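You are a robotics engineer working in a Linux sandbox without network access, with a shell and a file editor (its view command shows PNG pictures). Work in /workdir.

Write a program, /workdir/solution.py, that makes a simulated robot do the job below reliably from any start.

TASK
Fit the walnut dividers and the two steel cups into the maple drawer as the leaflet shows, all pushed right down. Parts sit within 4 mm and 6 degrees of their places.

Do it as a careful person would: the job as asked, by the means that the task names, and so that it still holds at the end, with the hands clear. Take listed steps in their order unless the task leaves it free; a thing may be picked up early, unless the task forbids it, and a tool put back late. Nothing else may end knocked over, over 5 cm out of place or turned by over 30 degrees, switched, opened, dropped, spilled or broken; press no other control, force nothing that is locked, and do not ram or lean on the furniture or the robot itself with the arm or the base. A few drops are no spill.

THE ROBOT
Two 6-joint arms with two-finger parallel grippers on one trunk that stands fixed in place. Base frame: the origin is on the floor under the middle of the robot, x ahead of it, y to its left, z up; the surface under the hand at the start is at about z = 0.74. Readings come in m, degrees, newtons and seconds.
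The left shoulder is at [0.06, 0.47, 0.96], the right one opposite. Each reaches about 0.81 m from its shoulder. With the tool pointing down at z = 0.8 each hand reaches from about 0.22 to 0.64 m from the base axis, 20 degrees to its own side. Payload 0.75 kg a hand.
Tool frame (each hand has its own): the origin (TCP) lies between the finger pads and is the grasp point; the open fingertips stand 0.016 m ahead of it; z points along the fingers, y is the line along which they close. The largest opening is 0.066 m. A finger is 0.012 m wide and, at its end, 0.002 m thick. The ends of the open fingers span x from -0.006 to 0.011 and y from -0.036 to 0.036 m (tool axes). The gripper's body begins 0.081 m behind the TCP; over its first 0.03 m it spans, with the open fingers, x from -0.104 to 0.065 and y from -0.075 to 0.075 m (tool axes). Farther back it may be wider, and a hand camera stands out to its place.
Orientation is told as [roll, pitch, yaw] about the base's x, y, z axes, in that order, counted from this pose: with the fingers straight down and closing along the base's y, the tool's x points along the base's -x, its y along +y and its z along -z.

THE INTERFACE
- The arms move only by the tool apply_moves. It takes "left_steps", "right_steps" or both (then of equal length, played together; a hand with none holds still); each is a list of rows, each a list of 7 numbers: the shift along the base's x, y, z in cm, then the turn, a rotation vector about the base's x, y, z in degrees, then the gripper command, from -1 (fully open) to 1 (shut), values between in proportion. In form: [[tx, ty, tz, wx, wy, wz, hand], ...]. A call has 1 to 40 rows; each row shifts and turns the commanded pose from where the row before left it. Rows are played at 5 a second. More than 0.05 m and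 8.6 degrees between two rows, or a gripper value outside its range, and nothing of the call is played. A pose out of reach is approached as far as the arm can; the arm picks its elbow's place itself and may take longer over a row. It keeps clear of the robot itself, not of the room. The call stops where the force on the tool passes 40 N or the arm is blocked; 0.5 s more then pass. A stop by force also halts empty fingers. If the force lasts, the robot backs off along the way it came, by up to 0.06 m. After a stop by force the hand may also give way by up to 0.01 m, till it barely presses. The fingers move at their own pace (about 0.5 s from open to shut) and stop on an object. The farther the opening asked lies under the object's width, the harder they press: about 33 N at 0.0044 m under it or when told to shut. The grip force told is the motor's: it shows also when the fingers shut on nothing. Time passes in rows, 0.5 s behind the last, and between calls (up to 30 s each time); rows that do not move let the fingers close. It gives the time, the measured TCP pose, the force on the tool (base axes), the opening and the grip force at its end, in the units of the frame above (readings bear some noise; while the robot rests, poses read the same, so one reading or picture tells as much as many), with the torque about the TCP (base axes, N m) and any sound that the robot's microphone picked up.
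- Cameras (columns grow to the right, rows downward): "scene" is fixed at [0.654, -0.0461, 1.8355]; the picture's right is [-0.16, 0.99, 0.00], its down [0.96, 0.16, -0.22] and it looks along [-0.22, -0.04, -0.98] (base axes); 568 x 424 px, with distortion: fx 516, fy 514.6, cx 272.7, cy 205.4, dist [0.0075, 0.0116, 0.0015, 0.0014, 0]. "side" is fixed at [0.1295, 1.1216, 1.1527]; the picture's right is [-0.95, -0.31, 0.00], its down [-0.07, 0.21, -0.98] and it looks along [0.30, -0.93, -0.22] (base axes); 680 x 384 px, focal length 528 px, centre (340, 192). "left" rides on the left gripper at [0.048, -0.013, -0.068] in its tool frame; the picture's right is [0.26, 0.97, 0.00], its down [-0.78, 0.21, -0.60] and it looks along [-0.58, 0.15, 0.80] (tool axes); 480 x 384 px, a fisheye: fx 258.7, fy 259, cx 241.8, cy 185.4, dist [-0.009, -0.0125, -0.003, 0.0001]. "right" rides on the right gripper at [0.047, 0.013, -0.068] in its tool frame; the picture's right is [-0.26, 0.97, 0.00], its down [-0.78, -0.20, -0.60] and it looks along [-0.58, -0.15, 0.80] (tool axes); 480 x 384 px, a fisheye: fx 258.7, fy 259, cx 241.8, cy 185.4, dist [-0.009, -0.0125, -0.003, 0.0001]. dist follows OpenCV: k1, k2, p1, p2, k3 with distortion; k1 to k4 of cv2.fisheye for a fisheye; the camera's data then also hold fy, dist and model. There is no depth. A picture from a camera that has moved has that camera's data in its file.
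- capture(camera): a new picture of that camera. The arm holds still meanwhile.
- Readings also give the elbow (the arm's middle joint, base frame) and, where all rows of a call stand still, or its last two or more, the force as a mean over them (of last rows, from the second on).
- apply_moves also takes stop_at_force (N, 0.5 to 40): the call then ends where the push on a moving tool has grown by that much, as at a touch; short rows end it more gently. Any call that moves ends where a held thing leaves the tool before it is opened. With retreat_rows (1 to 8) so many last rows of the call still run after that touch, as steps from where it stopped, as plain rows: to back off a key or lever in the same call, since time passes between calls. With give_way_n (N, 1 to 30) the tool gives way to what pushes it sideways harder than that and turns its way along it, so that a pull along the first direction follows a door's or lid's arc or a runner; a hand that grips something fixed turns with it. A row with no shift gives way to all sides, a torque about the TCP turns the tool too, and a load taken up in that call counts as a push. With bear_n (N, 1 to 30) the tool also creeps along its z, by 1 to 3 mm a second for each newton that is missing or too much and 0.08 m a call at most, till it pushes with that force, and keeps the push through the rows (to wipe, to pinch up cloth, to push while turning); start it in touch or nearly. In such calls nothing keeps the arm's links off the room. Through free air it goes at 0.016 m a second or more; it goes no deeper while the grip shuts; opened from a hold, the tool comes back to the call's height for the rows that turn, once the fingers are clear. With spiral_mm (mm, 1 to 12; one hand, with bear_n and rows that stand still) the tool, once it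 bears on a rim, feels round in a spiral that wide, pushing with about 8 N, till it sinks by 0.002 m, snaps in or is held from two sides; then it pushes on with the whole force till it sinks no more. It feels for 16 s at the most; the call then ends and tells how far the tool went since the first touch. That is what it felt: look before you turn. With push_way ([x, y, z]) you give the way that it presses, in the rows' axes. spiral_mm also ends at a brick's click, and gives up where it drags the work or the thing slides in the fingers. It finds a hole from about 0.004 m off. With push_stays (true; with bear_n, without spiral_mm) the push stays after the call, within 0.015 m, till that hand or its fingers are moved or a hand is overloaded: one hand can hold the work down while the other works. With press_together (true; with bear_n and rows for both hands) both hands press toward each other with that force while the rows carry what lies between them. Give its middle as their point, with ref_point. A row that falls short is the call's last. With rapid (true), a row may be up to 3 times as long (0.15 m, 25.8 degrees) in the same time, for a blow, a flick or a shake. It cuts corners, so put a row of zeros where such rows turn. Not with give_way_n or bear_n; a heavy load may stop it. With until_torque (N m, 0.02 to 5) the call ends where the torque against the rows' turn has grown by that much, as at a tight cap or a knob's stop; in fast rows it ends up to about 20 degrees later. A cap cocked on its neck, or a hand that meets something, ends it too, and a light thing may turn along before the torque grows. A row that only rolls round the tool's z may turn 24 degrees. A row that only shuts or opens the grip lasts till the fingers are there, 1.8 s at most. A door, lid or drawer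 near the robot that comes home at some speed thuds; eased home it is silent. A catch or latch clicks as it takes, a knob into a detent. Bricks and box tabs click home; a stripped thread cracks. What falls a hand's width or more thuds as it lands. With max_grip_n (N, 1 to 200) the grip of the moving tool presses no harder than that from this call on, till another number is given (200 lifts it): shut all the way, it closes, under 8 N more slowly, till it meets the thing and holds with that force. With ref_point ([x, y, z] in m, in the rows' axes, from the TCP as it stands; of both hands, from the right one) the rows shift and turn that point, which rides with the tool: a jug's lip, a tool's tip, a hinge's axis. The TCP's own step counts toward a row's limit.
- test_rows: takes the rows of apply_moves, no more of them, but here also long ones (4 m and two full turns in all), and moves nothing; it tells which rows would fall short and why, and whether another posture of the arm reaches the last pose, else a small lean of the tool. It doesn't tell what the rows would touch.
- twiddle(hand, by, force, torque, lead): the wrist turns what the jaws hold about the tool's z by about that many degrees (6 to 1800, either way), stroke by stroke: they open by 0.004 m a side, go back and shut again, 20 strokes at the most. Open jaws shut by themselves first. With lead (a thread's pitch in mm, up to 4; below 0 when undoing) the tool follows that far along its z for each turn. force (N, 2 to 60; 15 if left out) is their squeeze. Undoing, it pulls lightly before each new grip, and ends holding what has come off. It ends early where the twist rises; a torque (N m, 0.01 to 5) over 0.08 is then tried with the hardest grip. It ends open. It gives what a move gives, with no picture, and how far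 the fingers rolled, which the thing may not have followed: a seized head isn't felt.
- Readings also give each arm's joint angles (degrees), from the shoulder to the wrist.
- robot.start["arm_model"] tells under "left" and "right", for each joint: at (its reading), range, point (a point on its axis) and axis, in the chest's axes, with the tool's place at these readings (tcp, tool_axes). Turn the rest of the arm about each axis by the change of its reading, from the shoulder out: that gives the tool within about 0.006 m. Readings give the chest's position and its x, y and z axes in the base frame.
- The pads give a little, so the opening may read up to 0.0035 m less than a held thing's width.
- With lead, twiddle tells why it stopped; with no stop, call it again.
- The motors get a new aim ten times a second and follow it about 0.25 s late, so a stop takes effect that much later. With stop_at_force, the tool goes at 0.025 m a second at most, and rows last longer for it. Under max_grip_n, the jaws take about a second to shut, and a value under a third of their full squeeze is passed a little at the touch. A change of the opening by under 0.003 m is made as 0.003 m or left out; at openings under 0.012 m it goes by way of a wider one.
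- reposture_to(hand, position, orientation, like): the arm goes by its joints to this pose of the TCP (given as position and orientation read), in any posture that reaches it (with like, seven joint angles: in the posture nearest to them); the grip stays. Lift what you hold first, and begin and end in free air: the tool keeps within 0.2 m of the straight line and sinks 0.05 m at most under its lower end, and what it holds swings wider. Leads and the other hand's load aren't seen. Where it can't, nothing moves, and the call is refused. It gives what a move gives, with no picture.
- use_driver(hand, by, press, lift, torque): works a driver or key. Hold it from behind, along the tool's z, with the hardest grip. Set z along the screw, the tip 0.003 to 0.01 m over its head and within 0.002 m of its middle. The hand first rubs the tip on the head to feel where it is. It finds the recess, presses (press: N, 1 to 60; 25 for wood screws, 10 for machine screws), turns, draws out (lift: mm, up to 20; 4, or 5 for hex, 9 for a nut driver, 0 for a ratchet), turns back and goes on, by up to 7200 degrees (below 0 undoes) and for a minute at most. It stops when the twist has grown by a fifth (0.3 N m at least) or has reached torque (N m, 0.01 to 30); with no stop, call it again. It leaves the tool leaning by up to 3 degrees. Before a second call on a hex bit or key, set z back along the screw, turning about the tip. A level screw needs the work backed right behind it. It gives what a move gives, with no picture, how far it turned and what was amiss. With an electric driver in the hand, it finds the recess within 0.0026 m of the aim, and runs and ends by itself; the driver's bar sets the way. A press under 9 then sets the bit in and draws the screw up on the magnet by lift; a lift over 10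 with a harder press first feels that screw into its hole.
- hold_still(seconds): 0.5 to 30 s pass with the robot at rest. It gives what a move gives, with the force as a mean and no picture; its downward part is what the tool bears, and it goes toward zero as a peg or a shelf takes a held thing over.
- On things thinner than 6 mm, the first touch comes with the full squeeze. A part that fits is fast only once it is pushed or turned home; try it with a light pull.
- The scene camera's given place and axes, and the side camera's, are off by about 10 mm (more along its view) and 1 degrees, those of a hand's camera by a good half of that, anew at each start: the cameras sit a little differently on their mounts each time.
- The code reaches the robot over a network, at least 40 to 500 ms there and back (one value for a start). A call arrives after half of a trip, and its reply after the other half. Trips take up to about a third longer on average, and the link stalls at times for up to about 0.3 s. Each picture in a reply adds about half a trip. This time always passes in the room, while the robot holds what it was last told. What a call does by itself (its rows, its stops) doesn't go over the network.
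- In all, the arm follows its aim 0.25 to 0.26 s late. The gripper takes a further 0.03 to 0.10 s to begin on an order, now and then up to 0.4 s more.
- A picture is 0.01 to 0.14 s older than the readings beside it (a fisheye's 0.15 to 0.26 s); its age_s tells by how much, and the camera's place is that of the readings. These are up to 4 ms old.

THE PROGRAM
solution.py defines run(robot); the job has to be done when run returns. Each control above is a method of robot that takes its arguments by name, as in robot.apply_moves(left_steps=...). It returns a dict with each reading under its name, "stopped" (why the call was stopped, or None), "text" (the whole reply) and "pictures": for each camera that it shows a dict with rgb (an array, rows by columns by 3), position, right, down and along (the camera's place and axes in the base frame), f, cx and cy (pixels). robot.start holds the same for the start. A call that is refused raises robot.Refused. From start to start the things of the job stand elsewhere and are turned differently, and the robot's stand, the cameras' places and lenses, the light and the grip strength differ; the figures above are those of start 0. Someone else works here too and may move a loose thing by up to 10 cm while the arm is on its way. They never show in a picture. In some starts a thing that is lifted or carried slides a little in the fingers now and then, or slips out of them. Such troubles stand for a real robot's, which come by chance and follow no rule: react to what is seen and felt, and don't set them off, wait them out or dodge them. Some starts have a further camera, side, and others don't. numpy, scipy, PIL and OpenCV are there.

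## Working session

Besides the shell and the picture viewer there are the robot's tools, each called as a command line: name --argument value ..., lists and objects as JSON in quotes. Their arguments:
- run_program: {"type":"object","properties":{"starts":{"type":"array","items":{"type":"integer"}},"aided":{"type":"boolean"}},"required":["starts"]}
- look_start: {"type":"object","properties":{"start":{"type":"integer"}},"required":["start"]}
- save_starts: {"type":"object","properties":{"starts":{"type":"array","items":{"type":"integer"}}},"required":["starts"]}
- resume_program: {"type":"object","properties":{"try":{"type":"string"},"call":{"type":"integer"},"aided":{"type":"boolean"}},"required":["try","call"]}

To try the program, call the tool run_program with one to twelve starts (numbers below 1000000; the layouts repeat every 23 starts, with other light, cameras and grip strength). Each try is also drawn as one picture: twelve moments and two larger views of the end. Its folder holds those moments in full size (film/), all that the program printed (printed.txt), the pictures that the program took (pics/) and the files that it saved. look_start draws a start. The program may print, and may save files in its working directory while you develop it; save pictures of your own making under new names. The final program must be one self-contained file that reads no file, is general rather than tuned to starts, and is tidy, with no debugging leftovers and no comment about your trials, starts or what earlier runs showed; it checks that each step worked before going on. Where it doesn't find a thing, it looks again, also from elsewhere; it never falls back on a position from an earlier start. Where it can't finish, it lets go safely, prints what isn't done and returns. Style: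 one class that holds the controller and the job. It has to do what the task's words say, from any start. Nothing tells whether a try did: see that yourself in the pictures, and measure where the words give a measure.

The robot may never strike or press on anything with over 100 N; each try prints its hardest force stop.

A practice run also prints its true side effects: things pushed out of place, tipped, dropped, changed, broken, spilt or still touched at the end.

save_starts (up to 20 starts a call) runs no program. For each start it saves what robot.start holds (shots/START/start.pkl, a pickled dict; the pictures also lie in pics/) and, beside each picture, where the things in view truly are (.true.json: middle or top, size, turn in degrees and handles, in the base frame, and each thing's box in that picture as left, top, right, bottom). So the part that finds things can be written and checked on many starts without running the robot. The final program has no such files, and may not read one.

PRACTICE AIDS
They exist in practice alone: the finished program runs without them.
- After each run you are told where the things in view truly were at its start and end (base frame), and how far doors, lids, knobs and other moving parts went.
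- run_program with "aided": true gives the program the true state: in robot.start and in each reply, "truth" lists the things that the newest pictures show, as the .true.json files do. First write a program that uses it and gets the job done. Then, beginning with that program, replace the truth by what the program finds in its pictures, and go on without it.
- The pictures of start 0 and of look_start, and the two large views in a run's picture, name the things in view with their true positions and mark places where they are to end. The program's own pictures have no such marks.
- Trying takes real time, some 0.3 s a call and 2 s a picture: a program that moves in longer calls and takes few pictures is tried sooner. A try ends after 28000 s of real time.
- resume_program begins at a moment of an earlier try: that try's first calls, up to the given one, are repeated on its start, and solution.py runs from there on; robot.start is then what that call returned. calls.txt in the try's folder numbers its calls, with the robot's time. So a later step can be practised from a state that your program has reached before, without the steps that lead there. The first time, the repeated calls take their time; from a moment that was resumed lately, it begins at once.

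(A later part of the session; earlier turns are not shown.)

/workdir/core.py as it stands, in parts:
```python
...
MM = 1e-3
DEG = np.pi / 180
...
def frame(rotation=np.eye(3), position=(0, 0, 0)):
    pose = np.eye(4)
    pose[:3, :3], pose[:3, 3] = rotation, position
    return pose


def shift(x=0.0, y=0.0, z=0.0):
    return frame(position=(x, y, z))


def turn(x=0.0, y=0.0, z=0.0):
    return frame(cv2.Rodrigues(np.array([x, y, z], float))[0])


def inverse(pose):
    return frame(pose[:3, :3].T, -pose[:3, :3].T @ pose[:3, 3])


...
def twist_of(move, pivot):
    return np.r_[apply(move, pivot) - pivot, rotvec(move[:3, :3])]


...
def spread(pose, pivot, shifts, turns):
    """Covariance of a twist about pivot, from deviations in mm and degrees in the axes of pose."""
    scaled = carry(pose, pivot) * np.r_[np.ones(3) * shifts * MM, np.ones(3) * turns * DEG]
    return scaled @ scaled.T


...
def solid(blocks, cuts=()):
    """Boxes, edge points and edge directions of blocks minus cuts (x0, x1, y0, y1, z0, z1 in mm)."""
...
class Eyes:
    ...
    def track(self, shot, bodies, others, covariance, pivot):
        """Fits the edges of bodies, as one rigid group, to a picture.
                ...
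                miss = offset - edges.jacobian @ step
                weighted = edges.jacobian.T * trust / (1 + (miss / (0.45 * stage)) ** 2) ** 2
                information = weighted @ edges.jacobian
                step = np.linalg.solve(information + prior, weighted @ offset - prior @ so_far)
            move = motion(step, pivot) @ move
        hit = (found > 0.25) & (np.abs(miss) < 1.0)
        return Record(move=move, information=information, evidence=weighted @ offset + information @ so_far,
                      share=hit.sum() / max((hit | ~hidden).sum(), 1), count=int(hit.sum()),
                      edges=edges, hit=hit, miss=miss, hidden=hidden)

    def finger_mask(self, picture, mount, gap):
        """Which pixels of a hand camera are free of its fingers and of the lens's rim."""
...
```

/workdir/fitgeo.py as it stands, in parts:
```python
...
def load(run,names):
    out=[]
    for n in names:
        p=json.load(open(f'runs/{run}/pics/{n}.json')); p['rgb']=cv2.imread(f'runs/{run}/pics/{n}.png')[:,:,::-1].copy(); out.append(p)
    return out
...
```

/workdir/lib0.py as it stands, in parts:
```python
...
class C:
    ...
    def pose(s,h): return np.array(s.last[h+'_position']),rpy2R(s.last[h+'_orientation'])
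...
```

```bash
cd /workdir && cat fitgeo.py && ls start0/pics runs/* && cat start0/pics/000_scene.true.json 2>/dev/null | head -80; python -c "
import json
print(json.load(open('shots/8/pics/000_scene.true.json')))"
```

```text
import sys; sys.path.insert(0,'/workdir')
from vis import *; import pickle, json, glob
from scipy.optimize import least_squares
def prep(pic):
    f=cv2.GaussianBlur(pic['rgb'].astype(np.float32),(0,0),0.7)
    return np.log(f+12)
def measure(pic,L,cam,objs,k,step,R,minc=0.02):
    (E,B),M=objs[k]; idx,fr=samples(E,step)
    Pw=tf(M,pts(E,idx,fr)); d=E[idx,3:6]-E[idx,:3]; d=d/np.linalg.norm(d,axis=1)[:,None]@M[:3,:3].T
    ci=inv(cam); uv=project(pic,tf(ci,Pw)); t=project(pic,tf(ci,Pw+d*1e-3))-uv
    tl=np.linalg.norm(t,axis=1); t/=tl[:,None]+1e-9; n=np.c_[-t[:,1],t[:,0]]
    h,w=L.shape[:2]
    ok=(uv[:,0]>6)&(uv[:,0]<w-7)&(uv[:,1]>6)&(uv[:,1]<h-7)&(np.hypot(uv[:,0]-pic['cx'],uv[:,1]-pic['cy'])<262)&(tl>0.3)
    ok[ok]=visible(Pw[ok],cam,objs)
    idx,fr,uv,t,n=idx[ok],fr[ok],uv[ok],t[ok],n[ok]
    if not len(idx): return None
    s=np.arange(-R-3,R+3.01,.5); a=np.arange(-2,2.1,1)
    G=(uv[:,None,None]+n[:,None,None]*s[None,:,None,None]+t[:,None,None]*a[None,None,:,None]).astype(np.float32)
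    pr=cv2.remap(L,G[...,0].reshape(len(uv),-1),G[...,1].reshape(len(uv),-1),cv2.INTER_LINEAR,borderMode=cv2.BORDER_REPLICATE).reshape(len(uv),len(s),len(a),3).mean(2)
    lin=np.exp(pr)
    g=np.zeros(pr.shape[:2]); g[:,1:-1]=np.linalg.norm(lin[:,2:]-lin[:,:-2],axis=2)/np.linalg.norm(lin.mean(1),axis=1)[:,None]
    pk=np.zeros_like(g,bool); pk[:,6:-6]=(g[:,6:-6]>g[:,5:-7])&(g[:,6:-6]>=g[:,7:-5])&(g[:,6:-6]>minc)
    sc=np.where(pk,np.minimum(g,.08)*np.exp(-.5*(s/(R*.6))**2),0); j=np.clip(sc.argmax(1),6,len(s)-7); i=np.arange(len(j))
    good=sc.max(1)>0
    off=s[j]+.5*.5*(g[i,j-1]-g[i,j+1])/np.minimum(g[i,j-1]-2*g[i,j]+g[i,j+1],-1e-9)
    def wood(c): return (c[:,0]-c[:,2]>0.22)|(c.mean(1)>np.log(130))
    def finger(c): return (c[:,0]-c[:,2]<0.22)&(c.mean(1)<np.log(95))
    A,Bc=pr[i,j-5],pr[i,j+5]
    Mi=inv(M); o=tf(Mi,cam[:3,3]); v=o-pts(E,idx,fr)
    sil=((v*E[idx,6:9]).sum(1)<0)|((v*E[idx,9:12]).sum(1)<0)
    good&=np.where(sil,wood(A)|wood(Bc),wood(A)&wood(Bc))
    return idx[good],fr[good],(uv+n*off[:,None])[good],n[good],g[i,j][good]
def fit(pics,cams,build,g,free,sched,which,poses,posefree=False):
    Ls=[prep(p) for p in pics]
    for R in sched:
        objs=build(g,poses); ms=[[measure(p,L,c,objs,k,.004,R) for k in which] for p,L,c in zip(pics,Ls,cams)]
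        def res(objs,cam,p,m):
            out=[]
            for k,mm in zip(which,m):
                if mm is None: continue
                (E,B),M=objs[k]; out.append(((project(p,tf(inv(cam)@M,pts(E,mm[0],mm[1])))-mm[2])*mm[3]).sum(1))
            return np.concatenate(out) if out else np.zeros(0)
        for it in range(3):
            objs=build(g,poses); var=[build({**g,f:g[f]+2e-5},poses) for f in free]
            if posefree:
                for k in range(len(poses)):
                    for a in range(6):
                        q=list(poses); q[k]=poses[k]@exp6(np.eye(6)[a]*2e-5); var.append([(o[0],m) for o,m in zip(objs,q)])
            nf=len(var); N=nf+6*len(pics); H=np.zeros((N,N)); b=np.zeros(N); allr=[]
            for i,(p,c,m) in enumerate(zip(pics,cams,ms)):
                r=res(objs,c,p,m); allr.append(r)
                if not len(r): continue
                J=np.array([(res(v,c,p,m)-r)/2e-5 for v in var]+[(res(objs,c@exp6(np.eye(6)[a]*1e-5),p,m)-r)/1e-5 for a in range(6)]).T
                w=1/(1+(r/(R*.15))**2)**2/(R*.3)**2
                ix=np.r_[0:nf,nf+6*i:nf+6*i+6]; H[np.ix_(ix,ix)]+=J.T@(J*w[:,None]); b[ix]+=J.T@(w*r)
            H+=np.diag(np.r_[np.full(nf,1/.003**2),np.tile([1/.004**2]*3+[1/.03**2]*3,len(pics))])
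            x=-np.linalg.solve(H,b)
            g={**g,**{f:g[f]+x[j] for j,f in enumerate(free)}}
            if posefree: poses=[poses[k]@exp6(x[len(free)+6*k:len(free)+6*k+6]) for k in range(len(poses))]
            cams=[c@exp6(x[nf+6*i:nf+6*i+6]) for i,c in enumerate(cams)]
        print(R,'med',np.round(np.median(np.abs(np.concatenate(allr))),2),{f:round(g[f]*1000,2) for f in free})
    return g,cams,poses,allr
def load(run,names):
    out=[]
    for n in names:
        p=json.load(open(f'runs/{run}/pics/{n}.json')); p['rgb']=cv2.imread(f'runs/{run}/pics/{n}.png')[:,:,::-1].copy(); out.append(p)
    return out
if __name__=='__main__':
    pics=load('004_start8',['043_right','045_right','048_right','050_right','052_right','055_right','057_right','074_right','082_left','084_left','090_left','095_left','097_left','100_left'])+load('003_start8',['022_right','026_right','029_right'])
    cams=[camT(p) for p in pics]
    D=T(Rz(-88),[.459,.001,.74])@T(p=[.020,0,0])
    g={**GEO,'H':.074,'zf':.012,'v1':-.048}
    build=lambda g,poses:[(drawer(g),poses[0])]
    g,cams,_,r=fit(pics,cams,build,g,[],[16,12,10,8],[0],[D])
    g,cams,_,r=fit(pics,cams,build,g,['W','H','zf','v1','v2','u1','u2','fh','t'],[10,8,8,6,6,4,4],[0],[D])
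    g,cams,_,r=fit(pics,cams,build,g,['W','H','zf','v1','v2','u1','u2','fh','t','fw','ft','wl','wc','d','dc'],[4,3,3,2,2,2,1.5,1.5],[0],[D])
    for p,c,rr in zip(pics,cams,r):
        e=inv(camT(p))@c; print(len(rr),np.round(np.median(abs(rr)),2),np.round((c-camT(p))[:3,3]*1000,1),np.round(Rot.from_matrix(c[:3,:3]@camT(p)[:3,:3].T).as_rotvec(degrees=True),1))
    pickle.dump((g,cams),open('tmp/geo.pkl','wb'))
    objs=build(g,[D])
    ims=[overlay(pics[k],cams[k],objs,s=1.6) for k in (2,9,11,16)]
    cv2.imwrite('tmp/m.png',np.vstack([np.hstack(ims[:2]),np.hstack(ims[2:])]))
runs/003_start8:
calls.txt
film
film.png
pics
printed.txt
solution.py

runs/004_start8:
calls.txt
film
film.png
log.pkl
pics
printed.txt
solution.py

runs/005_start8:
calls.txt
film
film.png
log.pkl
pics
printed.txt
solution.py

start0/pics:
000_left.json
000_left.png
000_right.json
000_right.png
000_scene.json
000_scene.png
000_side.json
000_side.png
{'time_s': 0.0, 'things': [{'name': 'maple drawer', 'centre': [0.459, 0.001, 0.79], 'size': [0.364, 0.274, 0.1], 'yaw': -88.0, 'tilt': 0, 'foot_top_z': [0.74, 0.84], 'box': [207, 156, 424, 351]}, {'name': 'long divider', 'centre': [0.424, -0.248, 0.771], 'size': [0.308, 0.012, 0.05], 'yaw': -6.0, 'tilt': 0, 'foot_top_z': [0.746, 0.796], 'box': [172, 218, 222, 365]}, {'name': 'notched cross divider', 'centre': [0.412, -0.353, 0.771], 'size': [0.228, 0.007, 0.05], 'yaw': -6.0, 'tilt': 0, 'foot_top_z': [0.746, 0.796], 'box': [129, 251, 165, 362]}, {'name': 'medium divider', 'centre': [0.441, 0.241, 0.771], 'size': [0.092, 0.007, 0.05], 'yaw': 8.0, 'tilt': 0, 'foot_top_z': [0.746, 0.796], 'box': [393, 181, 425, 223]}, {'name': 'short divider', 'centre': [0.317, 0.225, 0.771], 'size': [0.061, 0.007, 0.05], 'yaw': 8.0, 'tilt': 0, 'foot_top_z': [0.746, 0.796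], 'box': [364, 142, 386, 172]}, {'name': 'square steel cup', 'centre': [0.563, 0.313, 0.776], 'size': [0.054, 0.054, 0.072], 'yaw': -48.0, 'tilt': 0, 'foot_top_z': [0.74, 0.812], 'box': [446, 219, 490, 257]}, {'name': 'long divider', 'centre': [0.418, -0.3, 0.771], 'size': [0.308, 0.012, 0.05], 'yaw': -6.0, 'tilt': 0, 'foot_top_z': [0.746, 0.796], 'box': [148, 225, 196, 374]}, {'name': 'notched cross divider', 'centre': [0.406, -0.406, 0.771], 'size': [0.228, 0.007, 0.05], 'yaw': -6.0, 'tilt': 0, 'foot_top_z': [0.746, 0.796], 'box': [103, 259, 140, 371]}, {'name': 'medium divider', 'centre': [0.434, 0.296, 0.771], 'size': [0.092, 0.007, 0.05], 'yaw': 8.0, 'tilt': 0, 'foot_top_z': [0.746, 0.796], 'box': [412, 169, 446, 210]}, {'name': 'short divider', 'centre': [0.31, 0.279, 0.771], 'size': [0.061, 0.007, 0.05], 'yaw': 8.0, 'tilt': 0, 'foot_top_z': [0.746, 0.796], 'box': [383, 129, 407, 160]}, {'name': 'square steel cup', 'centre': [0.474, 0.381, 0.776], 'size': [0.054, 0.054, 0.072], 'yaw': 67.0, 'tilt': 0, 'foot_top_z': [0.74, 0.812], 'box': [454, 171, 494, 206]}, {'name': 'short divider rest', 'centre': [0.383, 0.261, 0.749], 'size': [0.091, 0.22, 0.019], 'yaw': -82.0, 'tilt': 0, 'foot_top_z': [0.74, 0.759], 'box': [356, 133, 446, 230]}, {'name': 'long divider rest', 'centre': [0.415, -0.327, 0.749], 'size': [0.2, 0.21, 0.019], 'yaw': -96.0, 'tilt': 0, 'foot_top_z': [0.74, 0.759], 'box': [104, 242, 222, 368]}, {'name': 'drawer leaflet', 'centre': [0.714, -0.02, 0.873], 'size': [0.42, 0.193, 0.265], 'yaw': -90.0, 'tilt': 0, 'foot_top_z': [0.74, 1.005], 'box': [243, 288, 524, 426]}]}
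```

View /workdir/start0/pics/000_scene.png

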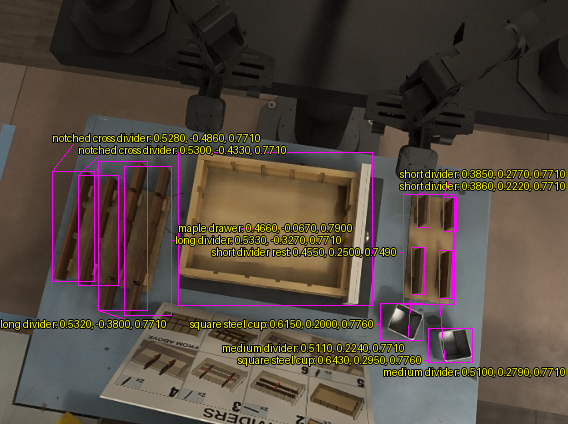

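```bash
cd /workdir && cat > dev.py <<'EOF'
import sys; sys.path.insert(0,'/workdir')
from core import *
import pickle, json, time
GEO=dict(L=300,W=220.5,t=13.8,H=75,zf=9.6,d=4.5,wl=14.2,v1=-48.4,v2=16.8,wc=9,dc=4.5,u1=90.6,u2=29.9,ft=18.5,fw=274,fh=100,
         lu1=90.6,lu2=29.9,ln=9,lg=9,ld=3,lnd=26,cv1=-48.4,cv2=16.8,cn=14.2,cnd=26,cw=1.2)
def shapes(g):
    L,W,t,H=g['L']/2,g['W']/2,g['t'],g['H']
    add=[(-L-t,L+t,-W-t,W+t,0,H),(-L-t-g['ft'],-L-t,-g['fw']/2,g['fw']/2,0,g['fh'])]
    cut=[(-L,L,-W,W,g['zf'],H)]
    cut+=[(-L-g['d'],L+g['d'],v-g['wl']/2,v+g['wl']/2,g['zf'],H) for v in(g['v1'],g['v2'])]
    cut+=[(u-g['wc']/2,u+g['wc']/2,-W-g['dc'],W+g['dc'],g['zf'],H) for u in(-g['u1'],-g['u2'],g['u2'],g['u1'])]
    S={'drawer':solid(add,cut)}
    cut=[(u-g['ln']/2,u+g['ln']/2,-6,6,25-g['lnd'],25) for u in(-g['lu1'],g['lu1'])]
    for u in(-g['lu2'],g['lu2']): cut+=[(u-g['lg']/2,u+g['lg']/2,-6,-6+g['ld'],-25,25),(u-g['lg']/2,u+g['lg']/2,6-g['ld'],6,-25,25)]
    S['long']=solid([(-154,154,-6,6,-25,25)],cut)
    S['cross']=solid([(-114,114,-3.5,3.5,-25,25)],[(v-g['cn']/2,v+g['cn']/2,-3.5,3.5,-25,-25+g['cnd']) for v in(g['cv1'],g['cv2'])])
    S['medium']=solid([(-46,46,-3.5,3.5,-25,25)]); S['short']=solid([(-30.5,30.5,-3.5,3.5,-25,25)])
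    w=g['cw']; S['cup']=solid([(-27,27,-27,27,-36,36)],[(-27+w,27-w,-27+w,27-w,-36+w,36)])
    return S
KIND={'maple drawer':'drawer','long divider':'long','notched cross divider':'cross','medium divider':'medium','short divider':'short','square steel cup':'cup'}
def truth_things(things,S):
    out=[]
    for t in things:
        k=KIND.get(t['name'])
        if not k: continue
        P=shift(*t['centre'])@turn(z=t['yaw']*DEG)
        if k=='drawer': P=P@shift(0.020,0,-0.05)
        out.append(Record(kind=k,shape=S[k],pose=P))
    return out
def cam_pose(p):
    U,_,V=np.linalg.svd(np.array([p['right'],p['down'],p['along']],float).T); return frame(U@V,p['position'])
def tcp(r,h): return frame(Rotation.from_euler('xyz',r[h+'_orientation'],degrees=True).as_matrix()@np.diag([-1.,1,-1]),r[h+'_position'])
def balance(rgb):
    f=cv2.GaussianBlur(rgb.astype(np.float32),(0,0),0.7)
    s=f[::3,::3].reshape(-1,3); l=np.log(s+3)
    a,b=l[:,0]-l[:,1],l[:,1]-l[:,2]
    m=(a>0.06)&(a<0.32)&(b>0.25)&(b<0.52)&(s[:,1]>70)
    if m.sum()<300: return f/140
    g=np.percentile(s[m,1],85); m&=(s[:,1]>0.75*g)
    return f/(g*np.exp([np.median(a[m])-0.18,0,0.38-np.median(b[m])])).astype(np.float32)
def mkshot(E,p,mount=None,gap=None):
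    clear=E.finger_mask(p,mount,gap) if mount is not None else np.pad(np.ones(np.array(p['rgb'].shape[:2])-8,bool),4)
    return Record(picture=p,pose=cam_pose(p),image=balance(p['rgb']),clear=clear)
def draw(shot,res,s=2,rot=True):
    im=cv2.resize(shot.picture['rgb'][:,:,::-1],None,fx=s,fy=s,interpolation=cv2.INTER_CUBIC)
    im=(255*(im/255.)**0.75).astype(np.uint8)
    for r in res:
        if not hasattr(r,'edges'): continue
        for (u,v),h,hd in zip((r.edges.pixels+.5)*s-.5,r.hit,r.hidden):
            cv2.circle(im,(round(u),round(v)),1,(0,255,0) if h else (255,128,0) if hd else (0,0,255),-1)
    return im[::-1,::-1].copy() if rot and shot.picture.get('model')=='fisheye' else im
def tile(ims,cols,out):
    h=max(i.shape[0] for i in ims); w=max(i.shape[1] for i in ims)
    ims=[np.pad(i,((0,h-i.shape[0]),(0,w-i.shape[1]),(0,0))) for i in ims]
    while len(ims)%cols: ims.append(np.zeros_like(ims[0]))
    cv2.imwrite(out,np.vstack([np.hstack(ims[i:i+cols]) for i in range(0,len(ims),cols)]))
LINES=[[[8.18,4.81,11.88],[13.93,15.75,-15.21]],[[-4.34,0.69,9.61],[-15.13,3.58,-21.25]]]
EOF
cat > t_track.py <<'EOF'
from dev import *
E=Eyes(); E.geo=GEO; S=shapes(GEO)
tr=truth_things(json.load(open('shots/8/pics/000_scene.true.json'))['things'],S)
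log=pickle.load(open('runs/004_start8/log.pkl','rb'))
ims=[];k=0
for e in log:
    if e[0]!='cap' or e[1] not in('left','right'): continue
    h,p,r=e[1],e[2],e[3]
    mount=inverse(tcp(r,h))@cam_pose(p)
    sh=mkshot(E,p,mount,r[h+'_finger_gap'])
    piv=sh.pose[:3,3]
    cov=spread(sh.pose,piv,8,2.5)
    t0=time.time()
    res=E.track(sh,tr[:1],tr[1:],cov,piv)
    print(k,h,np.round(r[h+'_position'],3),np.round(r[h+'_orientation']),'share %.2f n %d'%(res.share,res.count),np.round(twist_of(res.move,piv)/np.r_[MM,MM,MM,DEG,DEG,DEG],1),'%.2fs'%(time.time()-t0))
    ims.append(draw(sh,[res],1.0)); k+=1
tile(ims[:16],4,'tmp/m.png'); tile(ims[16:],4,'tmp/m2.png')
EOF
python t_track.py
```

```text
0 right [ 0.398 -0.102  0.914] [-0.  0.  0.] share 0.87 n 180 [-0.4  5.7  0.9  0.3  0.3  0.9] 0.28s
1 right [ 0.4   -0.101  0.866] [ 0. -0.  0.] share 0.85 n 227 [-3.9  6.9 -0.1 -0.2 -0.8  1.3] 0.23s
2 right [ 0.439 -0.103  0.861] [ 0. 15. -0.] share 0.95 n 142 [-2.4  4.9 -0.6  0.6 -0.5  1.1] 0.12s
3 right [ 0.417 -0.124  0.851] [ -1.  28. -90.] share 0.95 n 194 [ 0.3  2.1  0.4 -0.2 -1.3  0.9] 0.07s
4 right [ 0.416 -0.082  0.902] [  0.  14. -90.] share 0.96 n 259 [-0.5  4.2  1.3  0.2 -1.3  1.2] 0.09s
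5 right [ 0.383 -0.084  0.891] [   1.   15. -125.] share 0.90 n 243 [-2.7  4.7  2.2 -0.2 -1.8  1.7] 0.09s
6 right [ 0.384 -0.084  0.89 ] [   1.   16. -125.] share 0.89 n 239 [-2.2  4.6  2.2 -0.2 -1.7  1.7] 0.10s
7 right [ 0.441 -0.084  1.03 ] [ -6.  10. -80.] share 0.92 n 215 [ 3.4  6.7  2.4  0.5 -0.4  0.7] 0.09s
8 right [ 0.441 -0.254  0.925] [ -4.  15. -50.] share 0.95 n 203 [ 4.4  5.2  1.2 -0.1  0.   1.3] 0.08s
9 right [ 0.442 -0.264  0.882] [ -2.  15. -49.] share 0.94 n 135 [ 3.8  6.6 -1.8 -0.4 -0.3  1.3] 0.06s
10 right [ 0.49  -0.275  0.879] [-12.   3. -51.] share 1.00 n 25 [-0.8  3.9  0.6  0.3 -0.5  1.4] 0.03s
11 right [ 0.38  -0.333  0.874] [-23.  -8. -50.] share 0.00 n 0 [0. 0. 0. 0. 0. 0.] 0.00s
12 right [ 0.438 -0.372  0.88 ] [-22.  -8. -50.] share 0.00 n 0 [0. 0. 0. 0. 0. 0.] 0.00s
13 right [ 0.44  -0.336  0.945] [-8.  9. 39.] share 0.95 n 87 [-4.3  0.7  0.2  0.1 -0.4  1.6] 0.06s
14 right [ 0.441 -0.334  0.89 ] [-14.  -1. 109.] share 0.68 n 231 [-8.3  0.4 -0.2 -0.4 -1.6  1. ] 0.12s
15 right [ 0.44  -0.403  0.893] [-20.  -9. 130.] share 0.65 n 125 [-7.8 -3.4 -1.4 -0.5 -1.8  0.5] 0.07s
16 right [ 0.371 -0.306  1.035] [-21.  -8.  40.] share 0.94 n 132 [-6.7  3.5  1.  -0.5 -0.5  1.3] 0.06s
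17 left [0.395 0.102 0.917] [-0.  0.  0.] share 0.82 n 231 [ 1.6  3.2  1.6 -0.   1.7  3.3] 0.10s
18 left [0.418 0.072 0.881] [-0.  9. 80.] share 0.79 n 305 [7.  3.4 0.2 0.4 1.8 3. ] 0.13s
19 left [0.397 0.224 0.855] [ 1. 13. 90.] share 0.96 n 172 [ 9.   4.9 -0.4 -0.2  2.2  3. ] 0.08s
20 left [0.377 0.282 0.857] [ -2.   0. -90.] share 0.76 n 242 [-1.4  8.8 -1.4 -0.3  1.6  3.3] 0.11s
21 left [0.476 0.333 0.882] [-0. 20. -0.] share 1.00 n 48 [-0.5  5.6 -5.2  2.8  3.1  0.2] 0.04s
22 left [0.475 0.164 0.919] [ -2.   0. -90.] share 0.87 n 474 [-2.1  9.2  0.5 -0.   1.5  3.1] 0.18s
23 left [0.557 0.132 0.892] [ -1. -34. -30.] share 0.91 n 258 [ 1.7  3.3 -1.2 -1.4  2.7  2.8] 0.10s
24 left [0.551 0.073 0.875] [ -0. -39. -31.] share 0.93 n 337 [ 2.1  3.4 -1.6 -1.4  2.7  2.8] 0.13s
```

View /workdir/tmp/m.png

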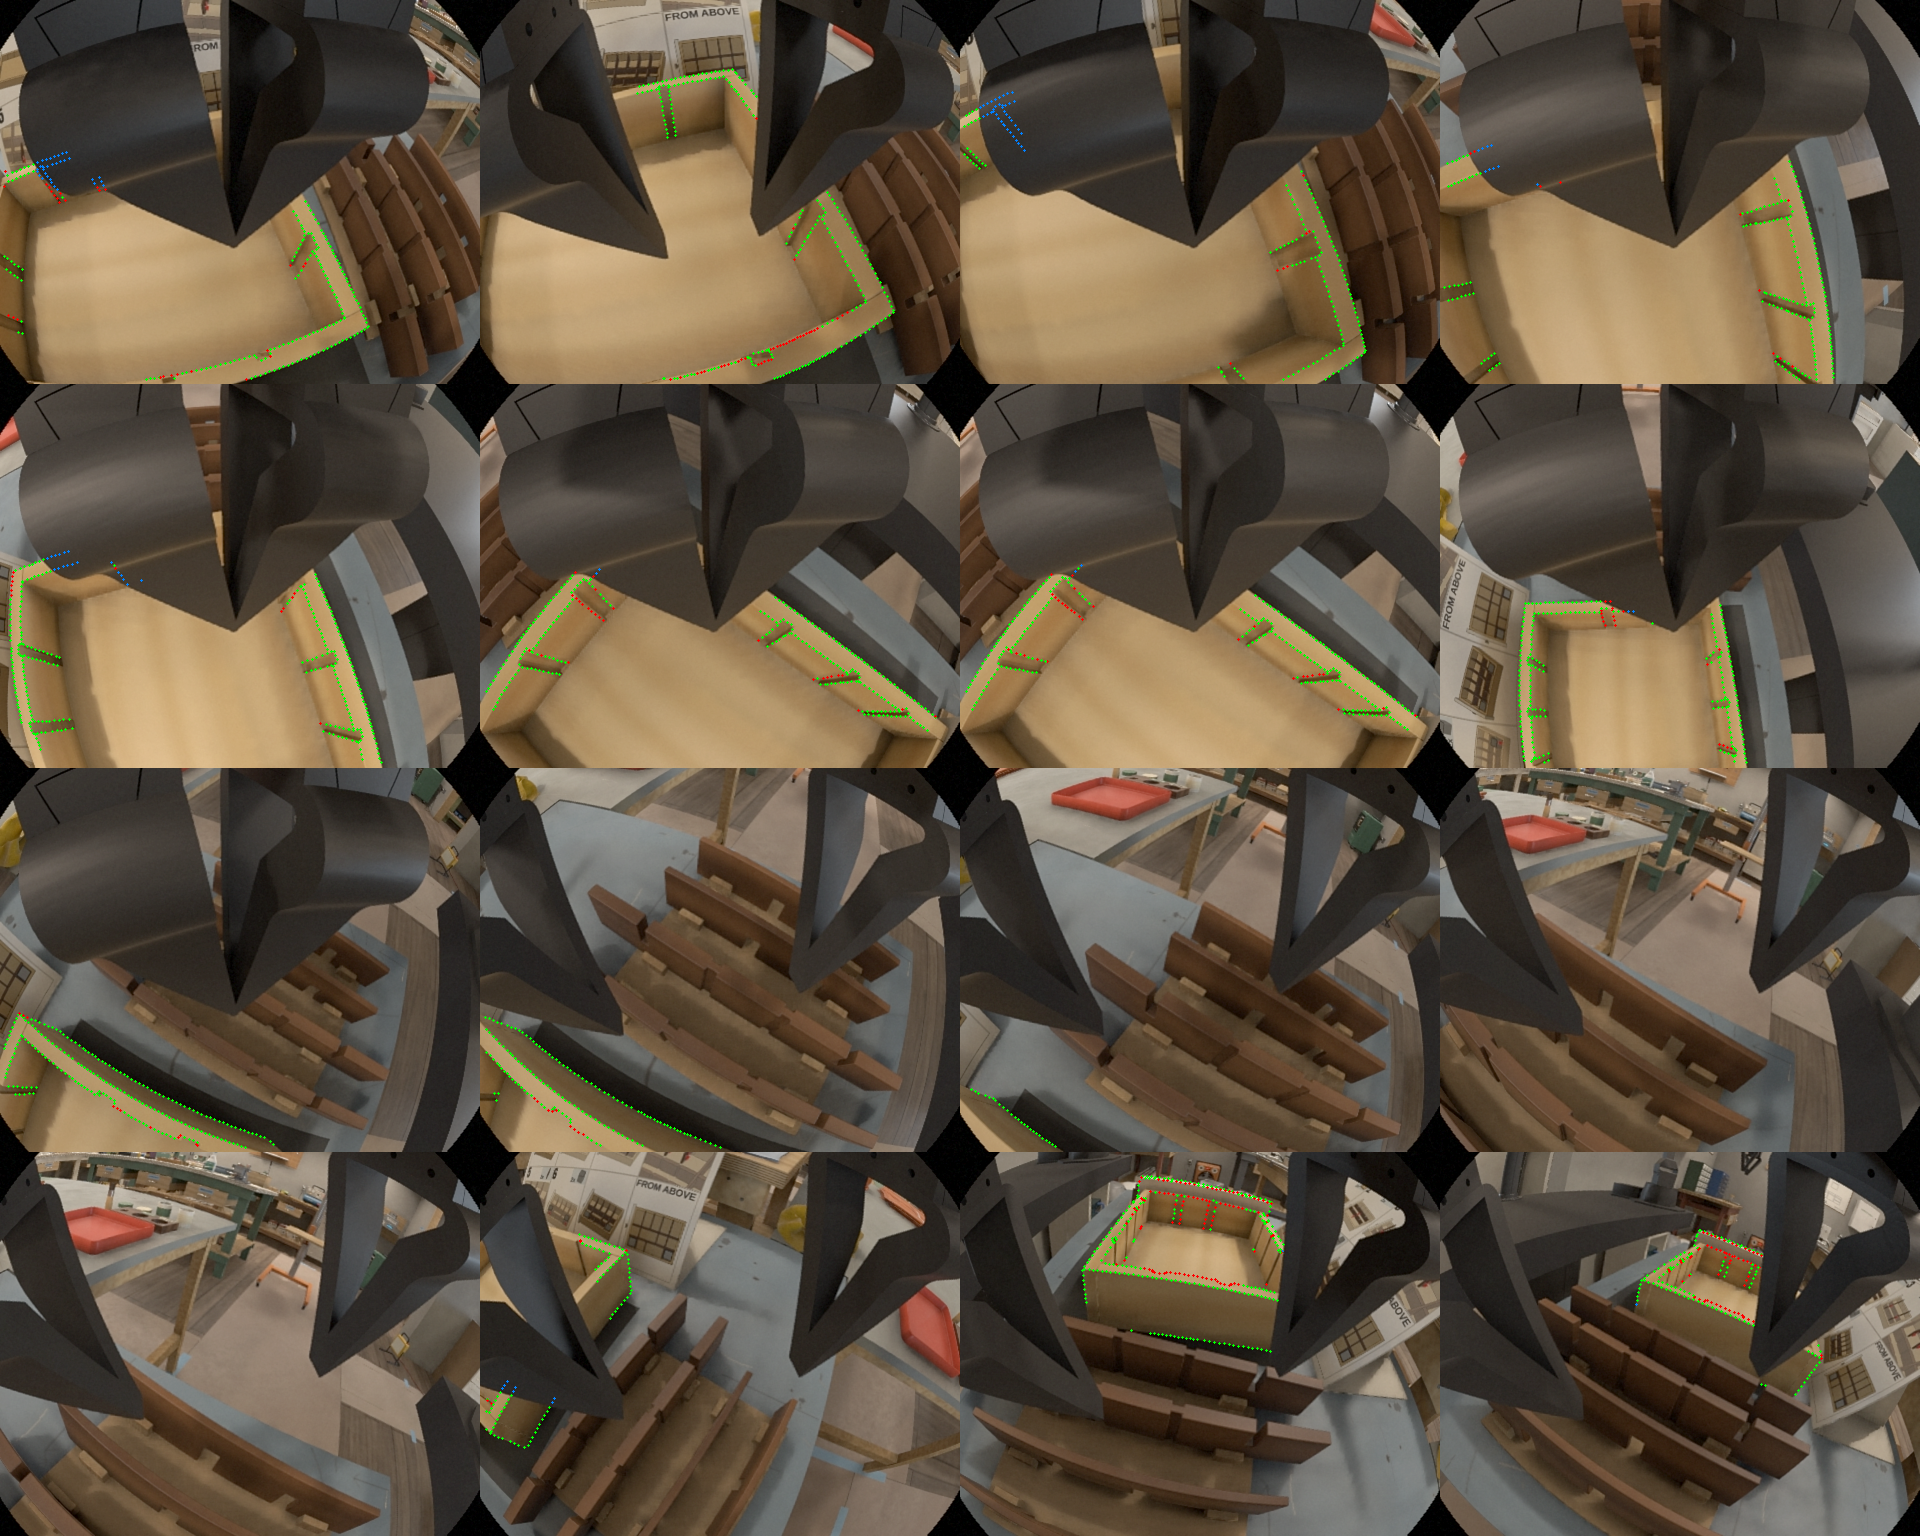

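```bash
cd /workdir && cat > fit2.py <<'EOF'
from dev import *
def runshots(E,run,start):
    log=pickle.load(open(f'runs/{run}/log.pkl','rb')); out=[]
    for e in log:
        if e[0]!='cap' or e[1] not in('left','right'): continue
        h,p,r=e[1],e[2],e[3]
        sh=mkshot(E,p,inverse(tcp(r,h))@cam_pose(p),r[h+'_finger_gap']); sh.hand=h; sh.r=r; out.append(sh)
    return out
def dpoints(g,kind,free):
    """per label derivative of the edge position wrt params"""
    S0=shapes(g)[kind]; n=S0.labels.max()+1
    def mids(S):
        assert S.labels.max()+1==n
        return np.stack([np.bincount(S.labels,S.points[:,a])/np.bincount(S.labels) for a in range(3)],1)
    m0=mids(S0)
    return np.stack([(mids(shapes({**g,f:g[f]+0.01})[kind])-m0)/0.01 for f in free],2)
def fit(E,shots,g,free,mkthings,which,iters=4,first=True):
    for it in range(iters):
        E.geo=g; S=shapes(g); N=len(free); H=np.eye(N)/3.**2; b=np.zeros(N); allm=[]; D={}
        for sh in shots:
            things=mkthings(sh,S); bodies=[things[i] for i in which]; others=[t for i,t in enumerate(things) if i not in which]
            piv=sh.pose[:3,3].copy(); cov=spread(sh.pose,piv,8,2.5) if first and it==0 else spread(sh.pose,piv,2,.6)
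            res=E.track(sh,bodies,others,cov,piv); sh.res=res
            if res.count<60: continue
            sh.pose=inverse(res.move)@sh.pose
            ed=res.edges; Jg=np.zeros((len(ed.labels),N))
            for i,bd in enumerate(bodies):
                if bd.kind not in D: D[bd.kind]=dpoints(g,bd.kind,free)
                m=ed.labels//1000==i
                Jg[m]=np.einsum('na,ab,nbk->nk',ed.jacobian[m,:3],bd.pose[:3,:3],D[bd.kind][ed.labels[m]%1000])
            J=np.c_[Jg,ed.jacobian]; w=res.trust/(1+(res.miss/.8)**2)**2
            A=J.T@(J*w[:,None]); c=J.T@(w*res.miss); A[N:,N:]+=np.linalg.inv(spread(sh.pose,piv,8,2.5))
            K=A[:N,N:]@np.linalg.inv(A[N:,N:]); H+=A[:N,:N]-K@A[N:,:N]; b+=c[:N]-K@c[N:]; allm.append(res.miss[res.hit])
        x=np.linalg.solve(H,b)*1.3; g={**g,**{f:g[f]+x[j] for j,f in enumerate(free)}}
        allm=np.concatenate(allm)
        print(len(allm),'med %.3f'%np.median(abs(allm)),{f:round(float(g[f]),2) for f in free})
    print('sd',dict(zip(free,np.round(np.sqrt(np.diag(np.linalg.inv(H))),2).tolist())))
    return g
if __name__=='__main__':
    E=Eyes(); E.geo=GEO
    shots=runshots(E,'004_start8',8)
    th=json.load(open('shots/8/pics/000_scene.true.json'))['things']
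    g=fit(E,shots,GEO,['L','W','t','H','zf','d','wl','v1','v2','wc','dc','u1','u2','ft','fh'],lambda sh,S:truth_things(th,S),[0],iters=12)
    pickle.dump((g,[s.pose for s in shots]),open('tmp/geo2.pkl','wb'))
    E.geo=g; tr=truth_things(th,shapes(g))
    tile([draw(shots[k],[E.track(shots[k],tr[:1],tr[1:],spread(shots[k].pose,shots[k].pose[:3,3],.5,.2),shots[k].pose[:3,3])],2) for k in (2,18,22,24)],2,'tmp/m.png')
EOF
sed -i 's/edges=edges, hit=hit, miss=miss, hidden=hidden)/edges=edges, hit=hit, miss=miss, hidden=hidden, trust=trust)/' core.py
python fit2.py
```

```text
4631 med 0.159 {'L': 301.59, 'W': 222.27, 't': 13.77, 'H': 74.53, 'zf': 10.91, 'd': 4.07, 'wl': 13.48, 'v1': -48.89, 'v2': 17.84, 'wc': 8.9, 'dc': 3.85, 'u1': 91.07, 'u2': 29.85, 'ft': 18.77, 'fh': 99.88}
4760 med 0.137 {'L': 302.03, 'W': 222.56, 't': 13.79, 'H': 74.65, 'zf': 11.0, 'd': 4.02, 'wl': 13.33, 'v1': -49.02, 'v2': 18.29, 'wc': 8.91, 'dc': 3.9, 'u1': 91.19, 'u2': 29.87, 'ft': 18.76, 'fh': 100.06}
4788 med 0.135 {'L': 302.29, 'W': 222.73, 't': 13.8, 'H': 74.65, 'zf': 11.02, 'd': 4.02, 'wl': 13.33, 'v1': -49.07, 'v2': 18.56, 'wc': 8.92, 'dc': 3.9, 'u1': 91.27, 'u2': 29.89, 'ft': 18.77, 'fh': 100.08}
4779 med 0.134 {'L': 302.41, 'W': 222.79, 't': 13.8, 'H': 74.66, 'zf': 10.98, 'd': 4.01, 'wl': 13.36, 'v1': -49.1, 'v2': 18.71, 'wc': 8.92, 'dc': 3.9, 'u1': 91.3, 'u2': 29.9, 'ft': 18.77, 'fh': 100.09}
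4783 med 0.134 {'L': 302.47, 'W': 222.83, 't': 13.8, 'H': 74.63, 'zf': 10.95, 'd': 4.01, 'wl': 13.38, 'v1': -49.12, 'v2': 18.78, 'wc': 8.92, 'dc': 3.9, 'u1': 91.31, 'u2': 29.9, 'ft': 18.78, 'fh': 100.07}
4785 med 0.133 {'L': 302.47, 'W': 222.82, 't': 13.8, 'H': 74.64, 'zf': 10.94, 'd': 4.01, 'wl': 13.4, 'v1': -49.13, 'v2': 18.83, 'wc': 8.92, 'dc': 3.9, 'u1': 91.32, 'u2': 29.9, 'ft': 18.78, 'fh': 100.08}
4781 med 0.132 {'L': 302.48, 'W': 222.83, 't': 13.8, 'H': 74.64, 'zf': 10.92, 'd': 4.01, 'wl': 13.44, 'v1': -49.14, 'v2': 18.87, 'wc': 8.92, 'dc': 3.89, 'u1': 91.32, 'u2': 29.9, 'ft': 18.77, 'fh': 100.08}
4784 med 0.133 {'L': 302.49, 'W': 222.83, 't': 13.8, 'H': 74.65, 'zf': 10.89, 'd': 4.01, 'wl': 13.45, 'v1': -49.15, 'v2': 18.89, 'wc': 8.92, 'dc': 3.9, 'u1': 91.32, 'u2': 29.9, 'ft': 18.78, 'fh': 100.09}
4804 med 0.135 {'L': 302.46, 'W': 222.79, 't': 13.8, 'H': 74.65, 'zf': 10.82, 'd': 4.02, 'wl': 13.45, 'v1': -49.15, 'v2': 18.9, 'wc': 8.93, 'dc': 3.89, 'u1': 91.31, 'u2': 29.9, 'ft': 18.79, 'fh': 100.08}
4805 med 0.134 {'L': 302.47, 'W': 222.81, 't': 13.79, 'H': 74.64, 'zf': 10.78, 'd': 4.01, 'wl': 13.46, 'v1': -49.15, 'v2': 18.92, 'wc': 8.93, 'dc': 3.89, 'u1': 91.31, 'u2': 29.9, 'ft': 18.79, 'fh': 100.1}
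4797 med 0.132 {'L': 302.45, 'W': 222.79, 't': 13.78, 'H': 74.64, 'zf': 10.75, 'd': 4.01, 'wl': 13.45, 'v1': -49.15, 'v2': 18.92, 'wc': 8.92, 'dc': 3.89, 'u1': 91.31, 'u2': 29.9, 'ft': 18.79, 'fh': 100.09}
4786 med 0.133 {'L': 302.46, 'W': 222.8, 't': 13.78, 'H': 74.66, 'zf': 10.69, 'd': 4.01, 'wl': 13.46, 'v1': -49.16, 'v2': 18.92, 'wc': 8.92, 'dc': 3.89, 'u1': 91.31, 'u2': 29.9, 'ft': 18.79, 'fh': 100.12}
sd {'L': 0.43, 'W': 0.26, 't': 0.04, 'H': 0.37, 'zf': 3.0, 'd': 0.08, 'wl': 0.12, 'v1': 0.12, 'v2': 0.15, 'wc': 0.07, 'dc': 0.07, 'u1': 0.15, 'u2': 0.08, 'ft': 0.08, 'fh': 0.39}
```

View /workdir/tmp/m.png

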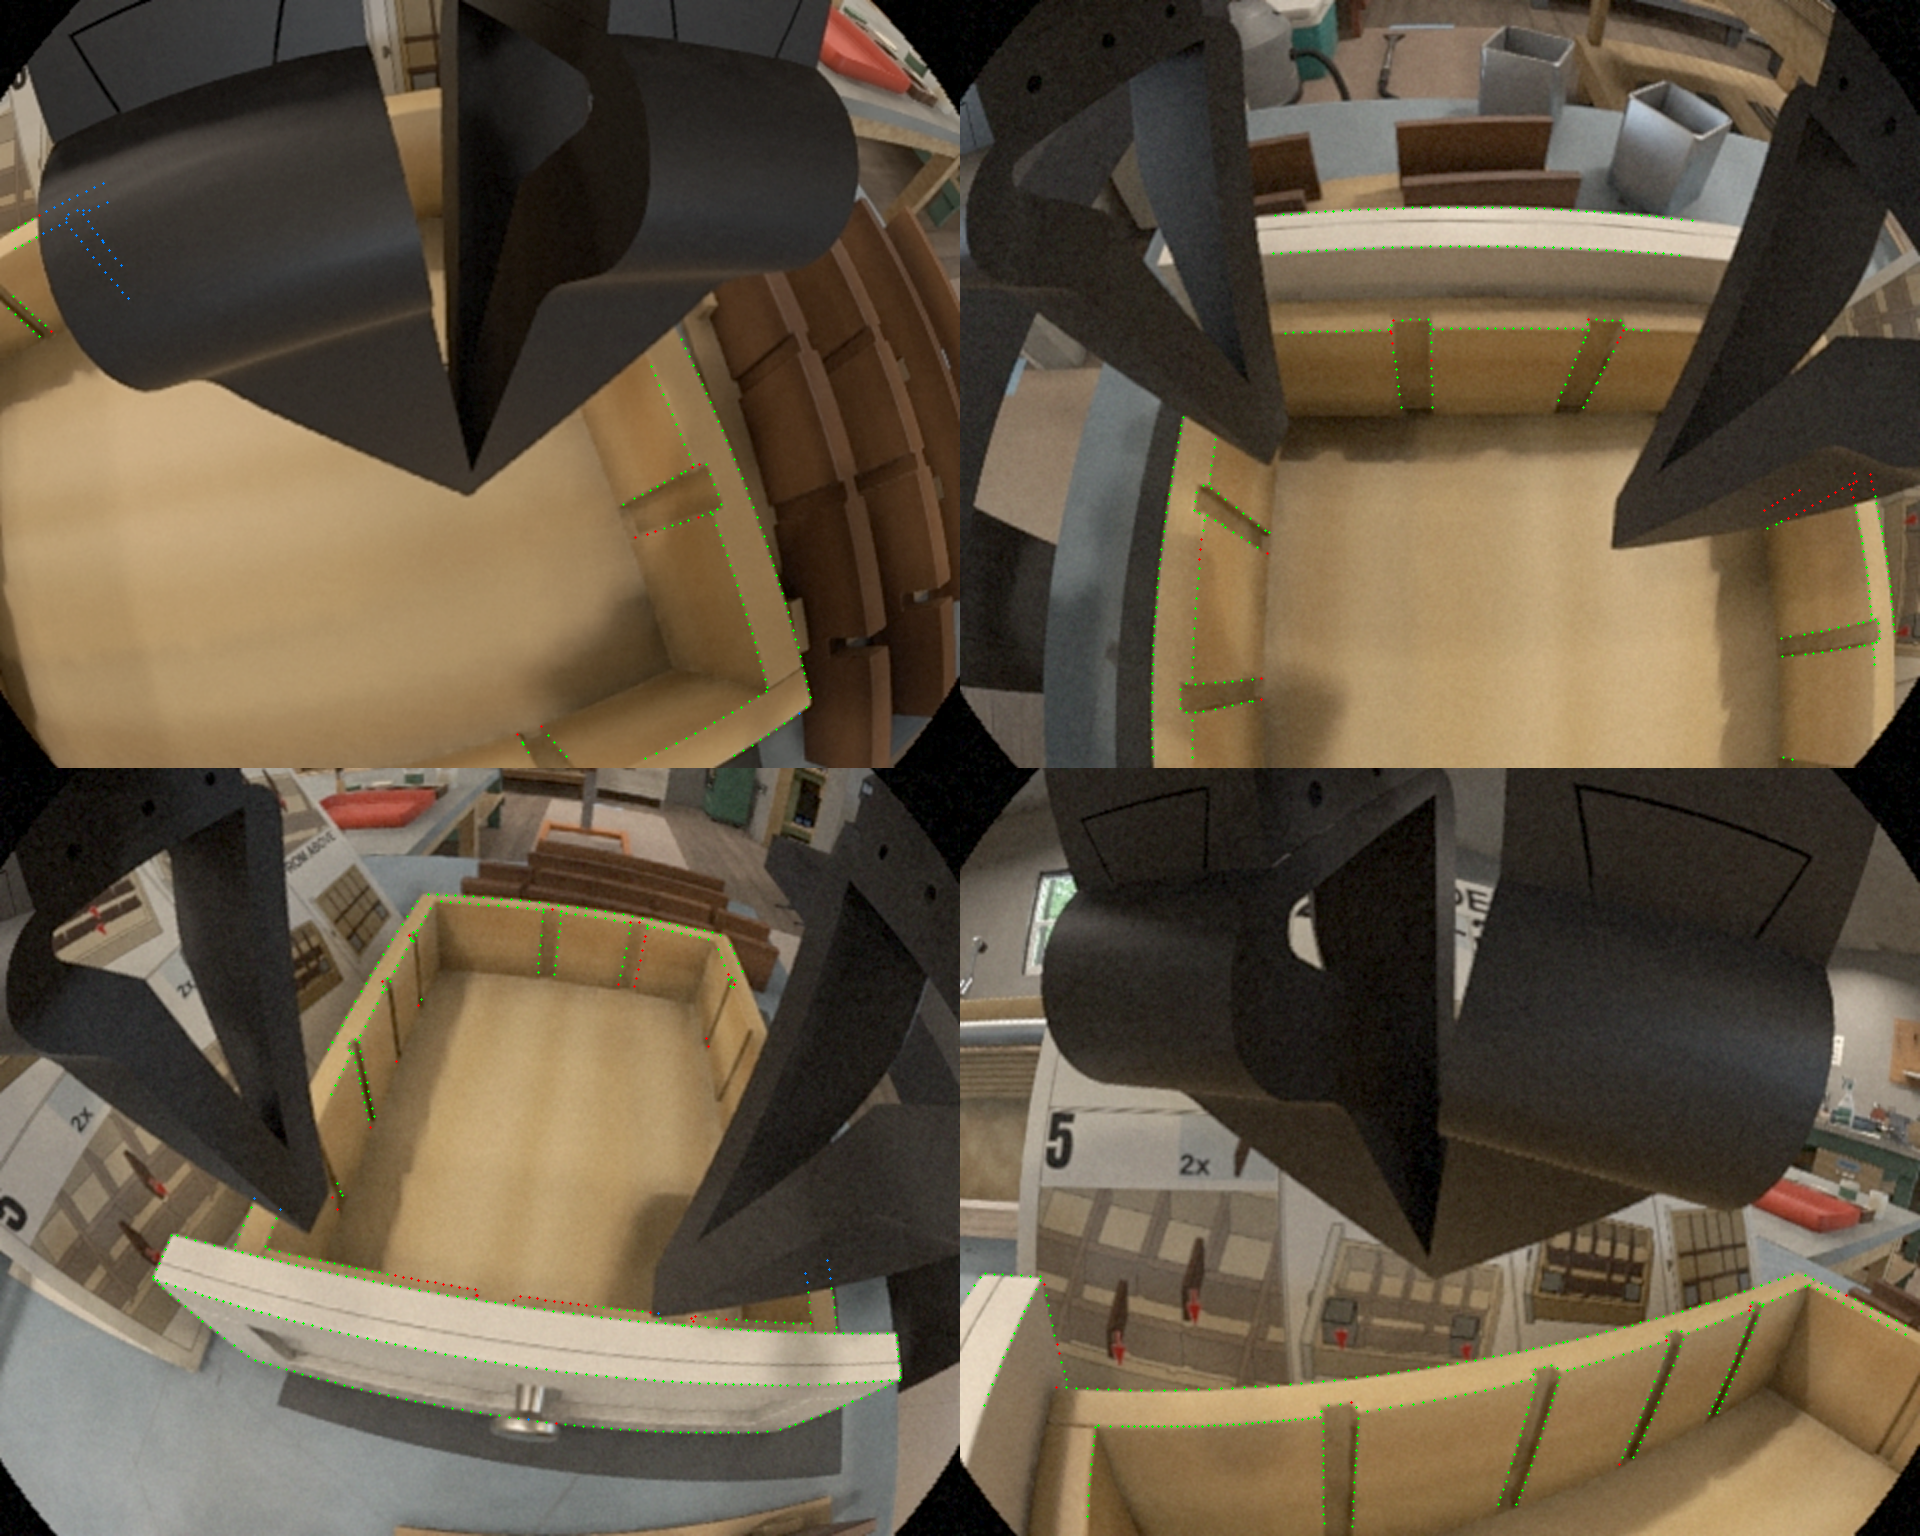

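```bash
cd /workdir && cat > zoom.py <<'EOF'
from fit2 import *
E=Eyes(); E.geo=GEO
shots=runshots(E,'004_start8',8)
def z(k,x,y,w=80,h=64,s=6,gam=.75):
    im=shots[k].picture['rgb'][::-1,::-1,::-1][y-h//2:y+h//2,x-w//2:x+w//2].astype(np.float32)
    im=(im-im.min())/(im.max()-im.min())
    return (255*np.clip(cv2.resize(im,None,fx=s,fy=s,interpolation=cv2.INTER_LANCZOS4),0,1)**gam).astype(np.uint8)
tile([z(24,190,335),z(2,340,250),z(18,230,175),z(18,125,340),z(2,425,325),z(2,420,245),z(10,200,230),z(13,180,250)],4,'tmp/m.png')
EOF
python zoom.py
```

```text
(no output)
```

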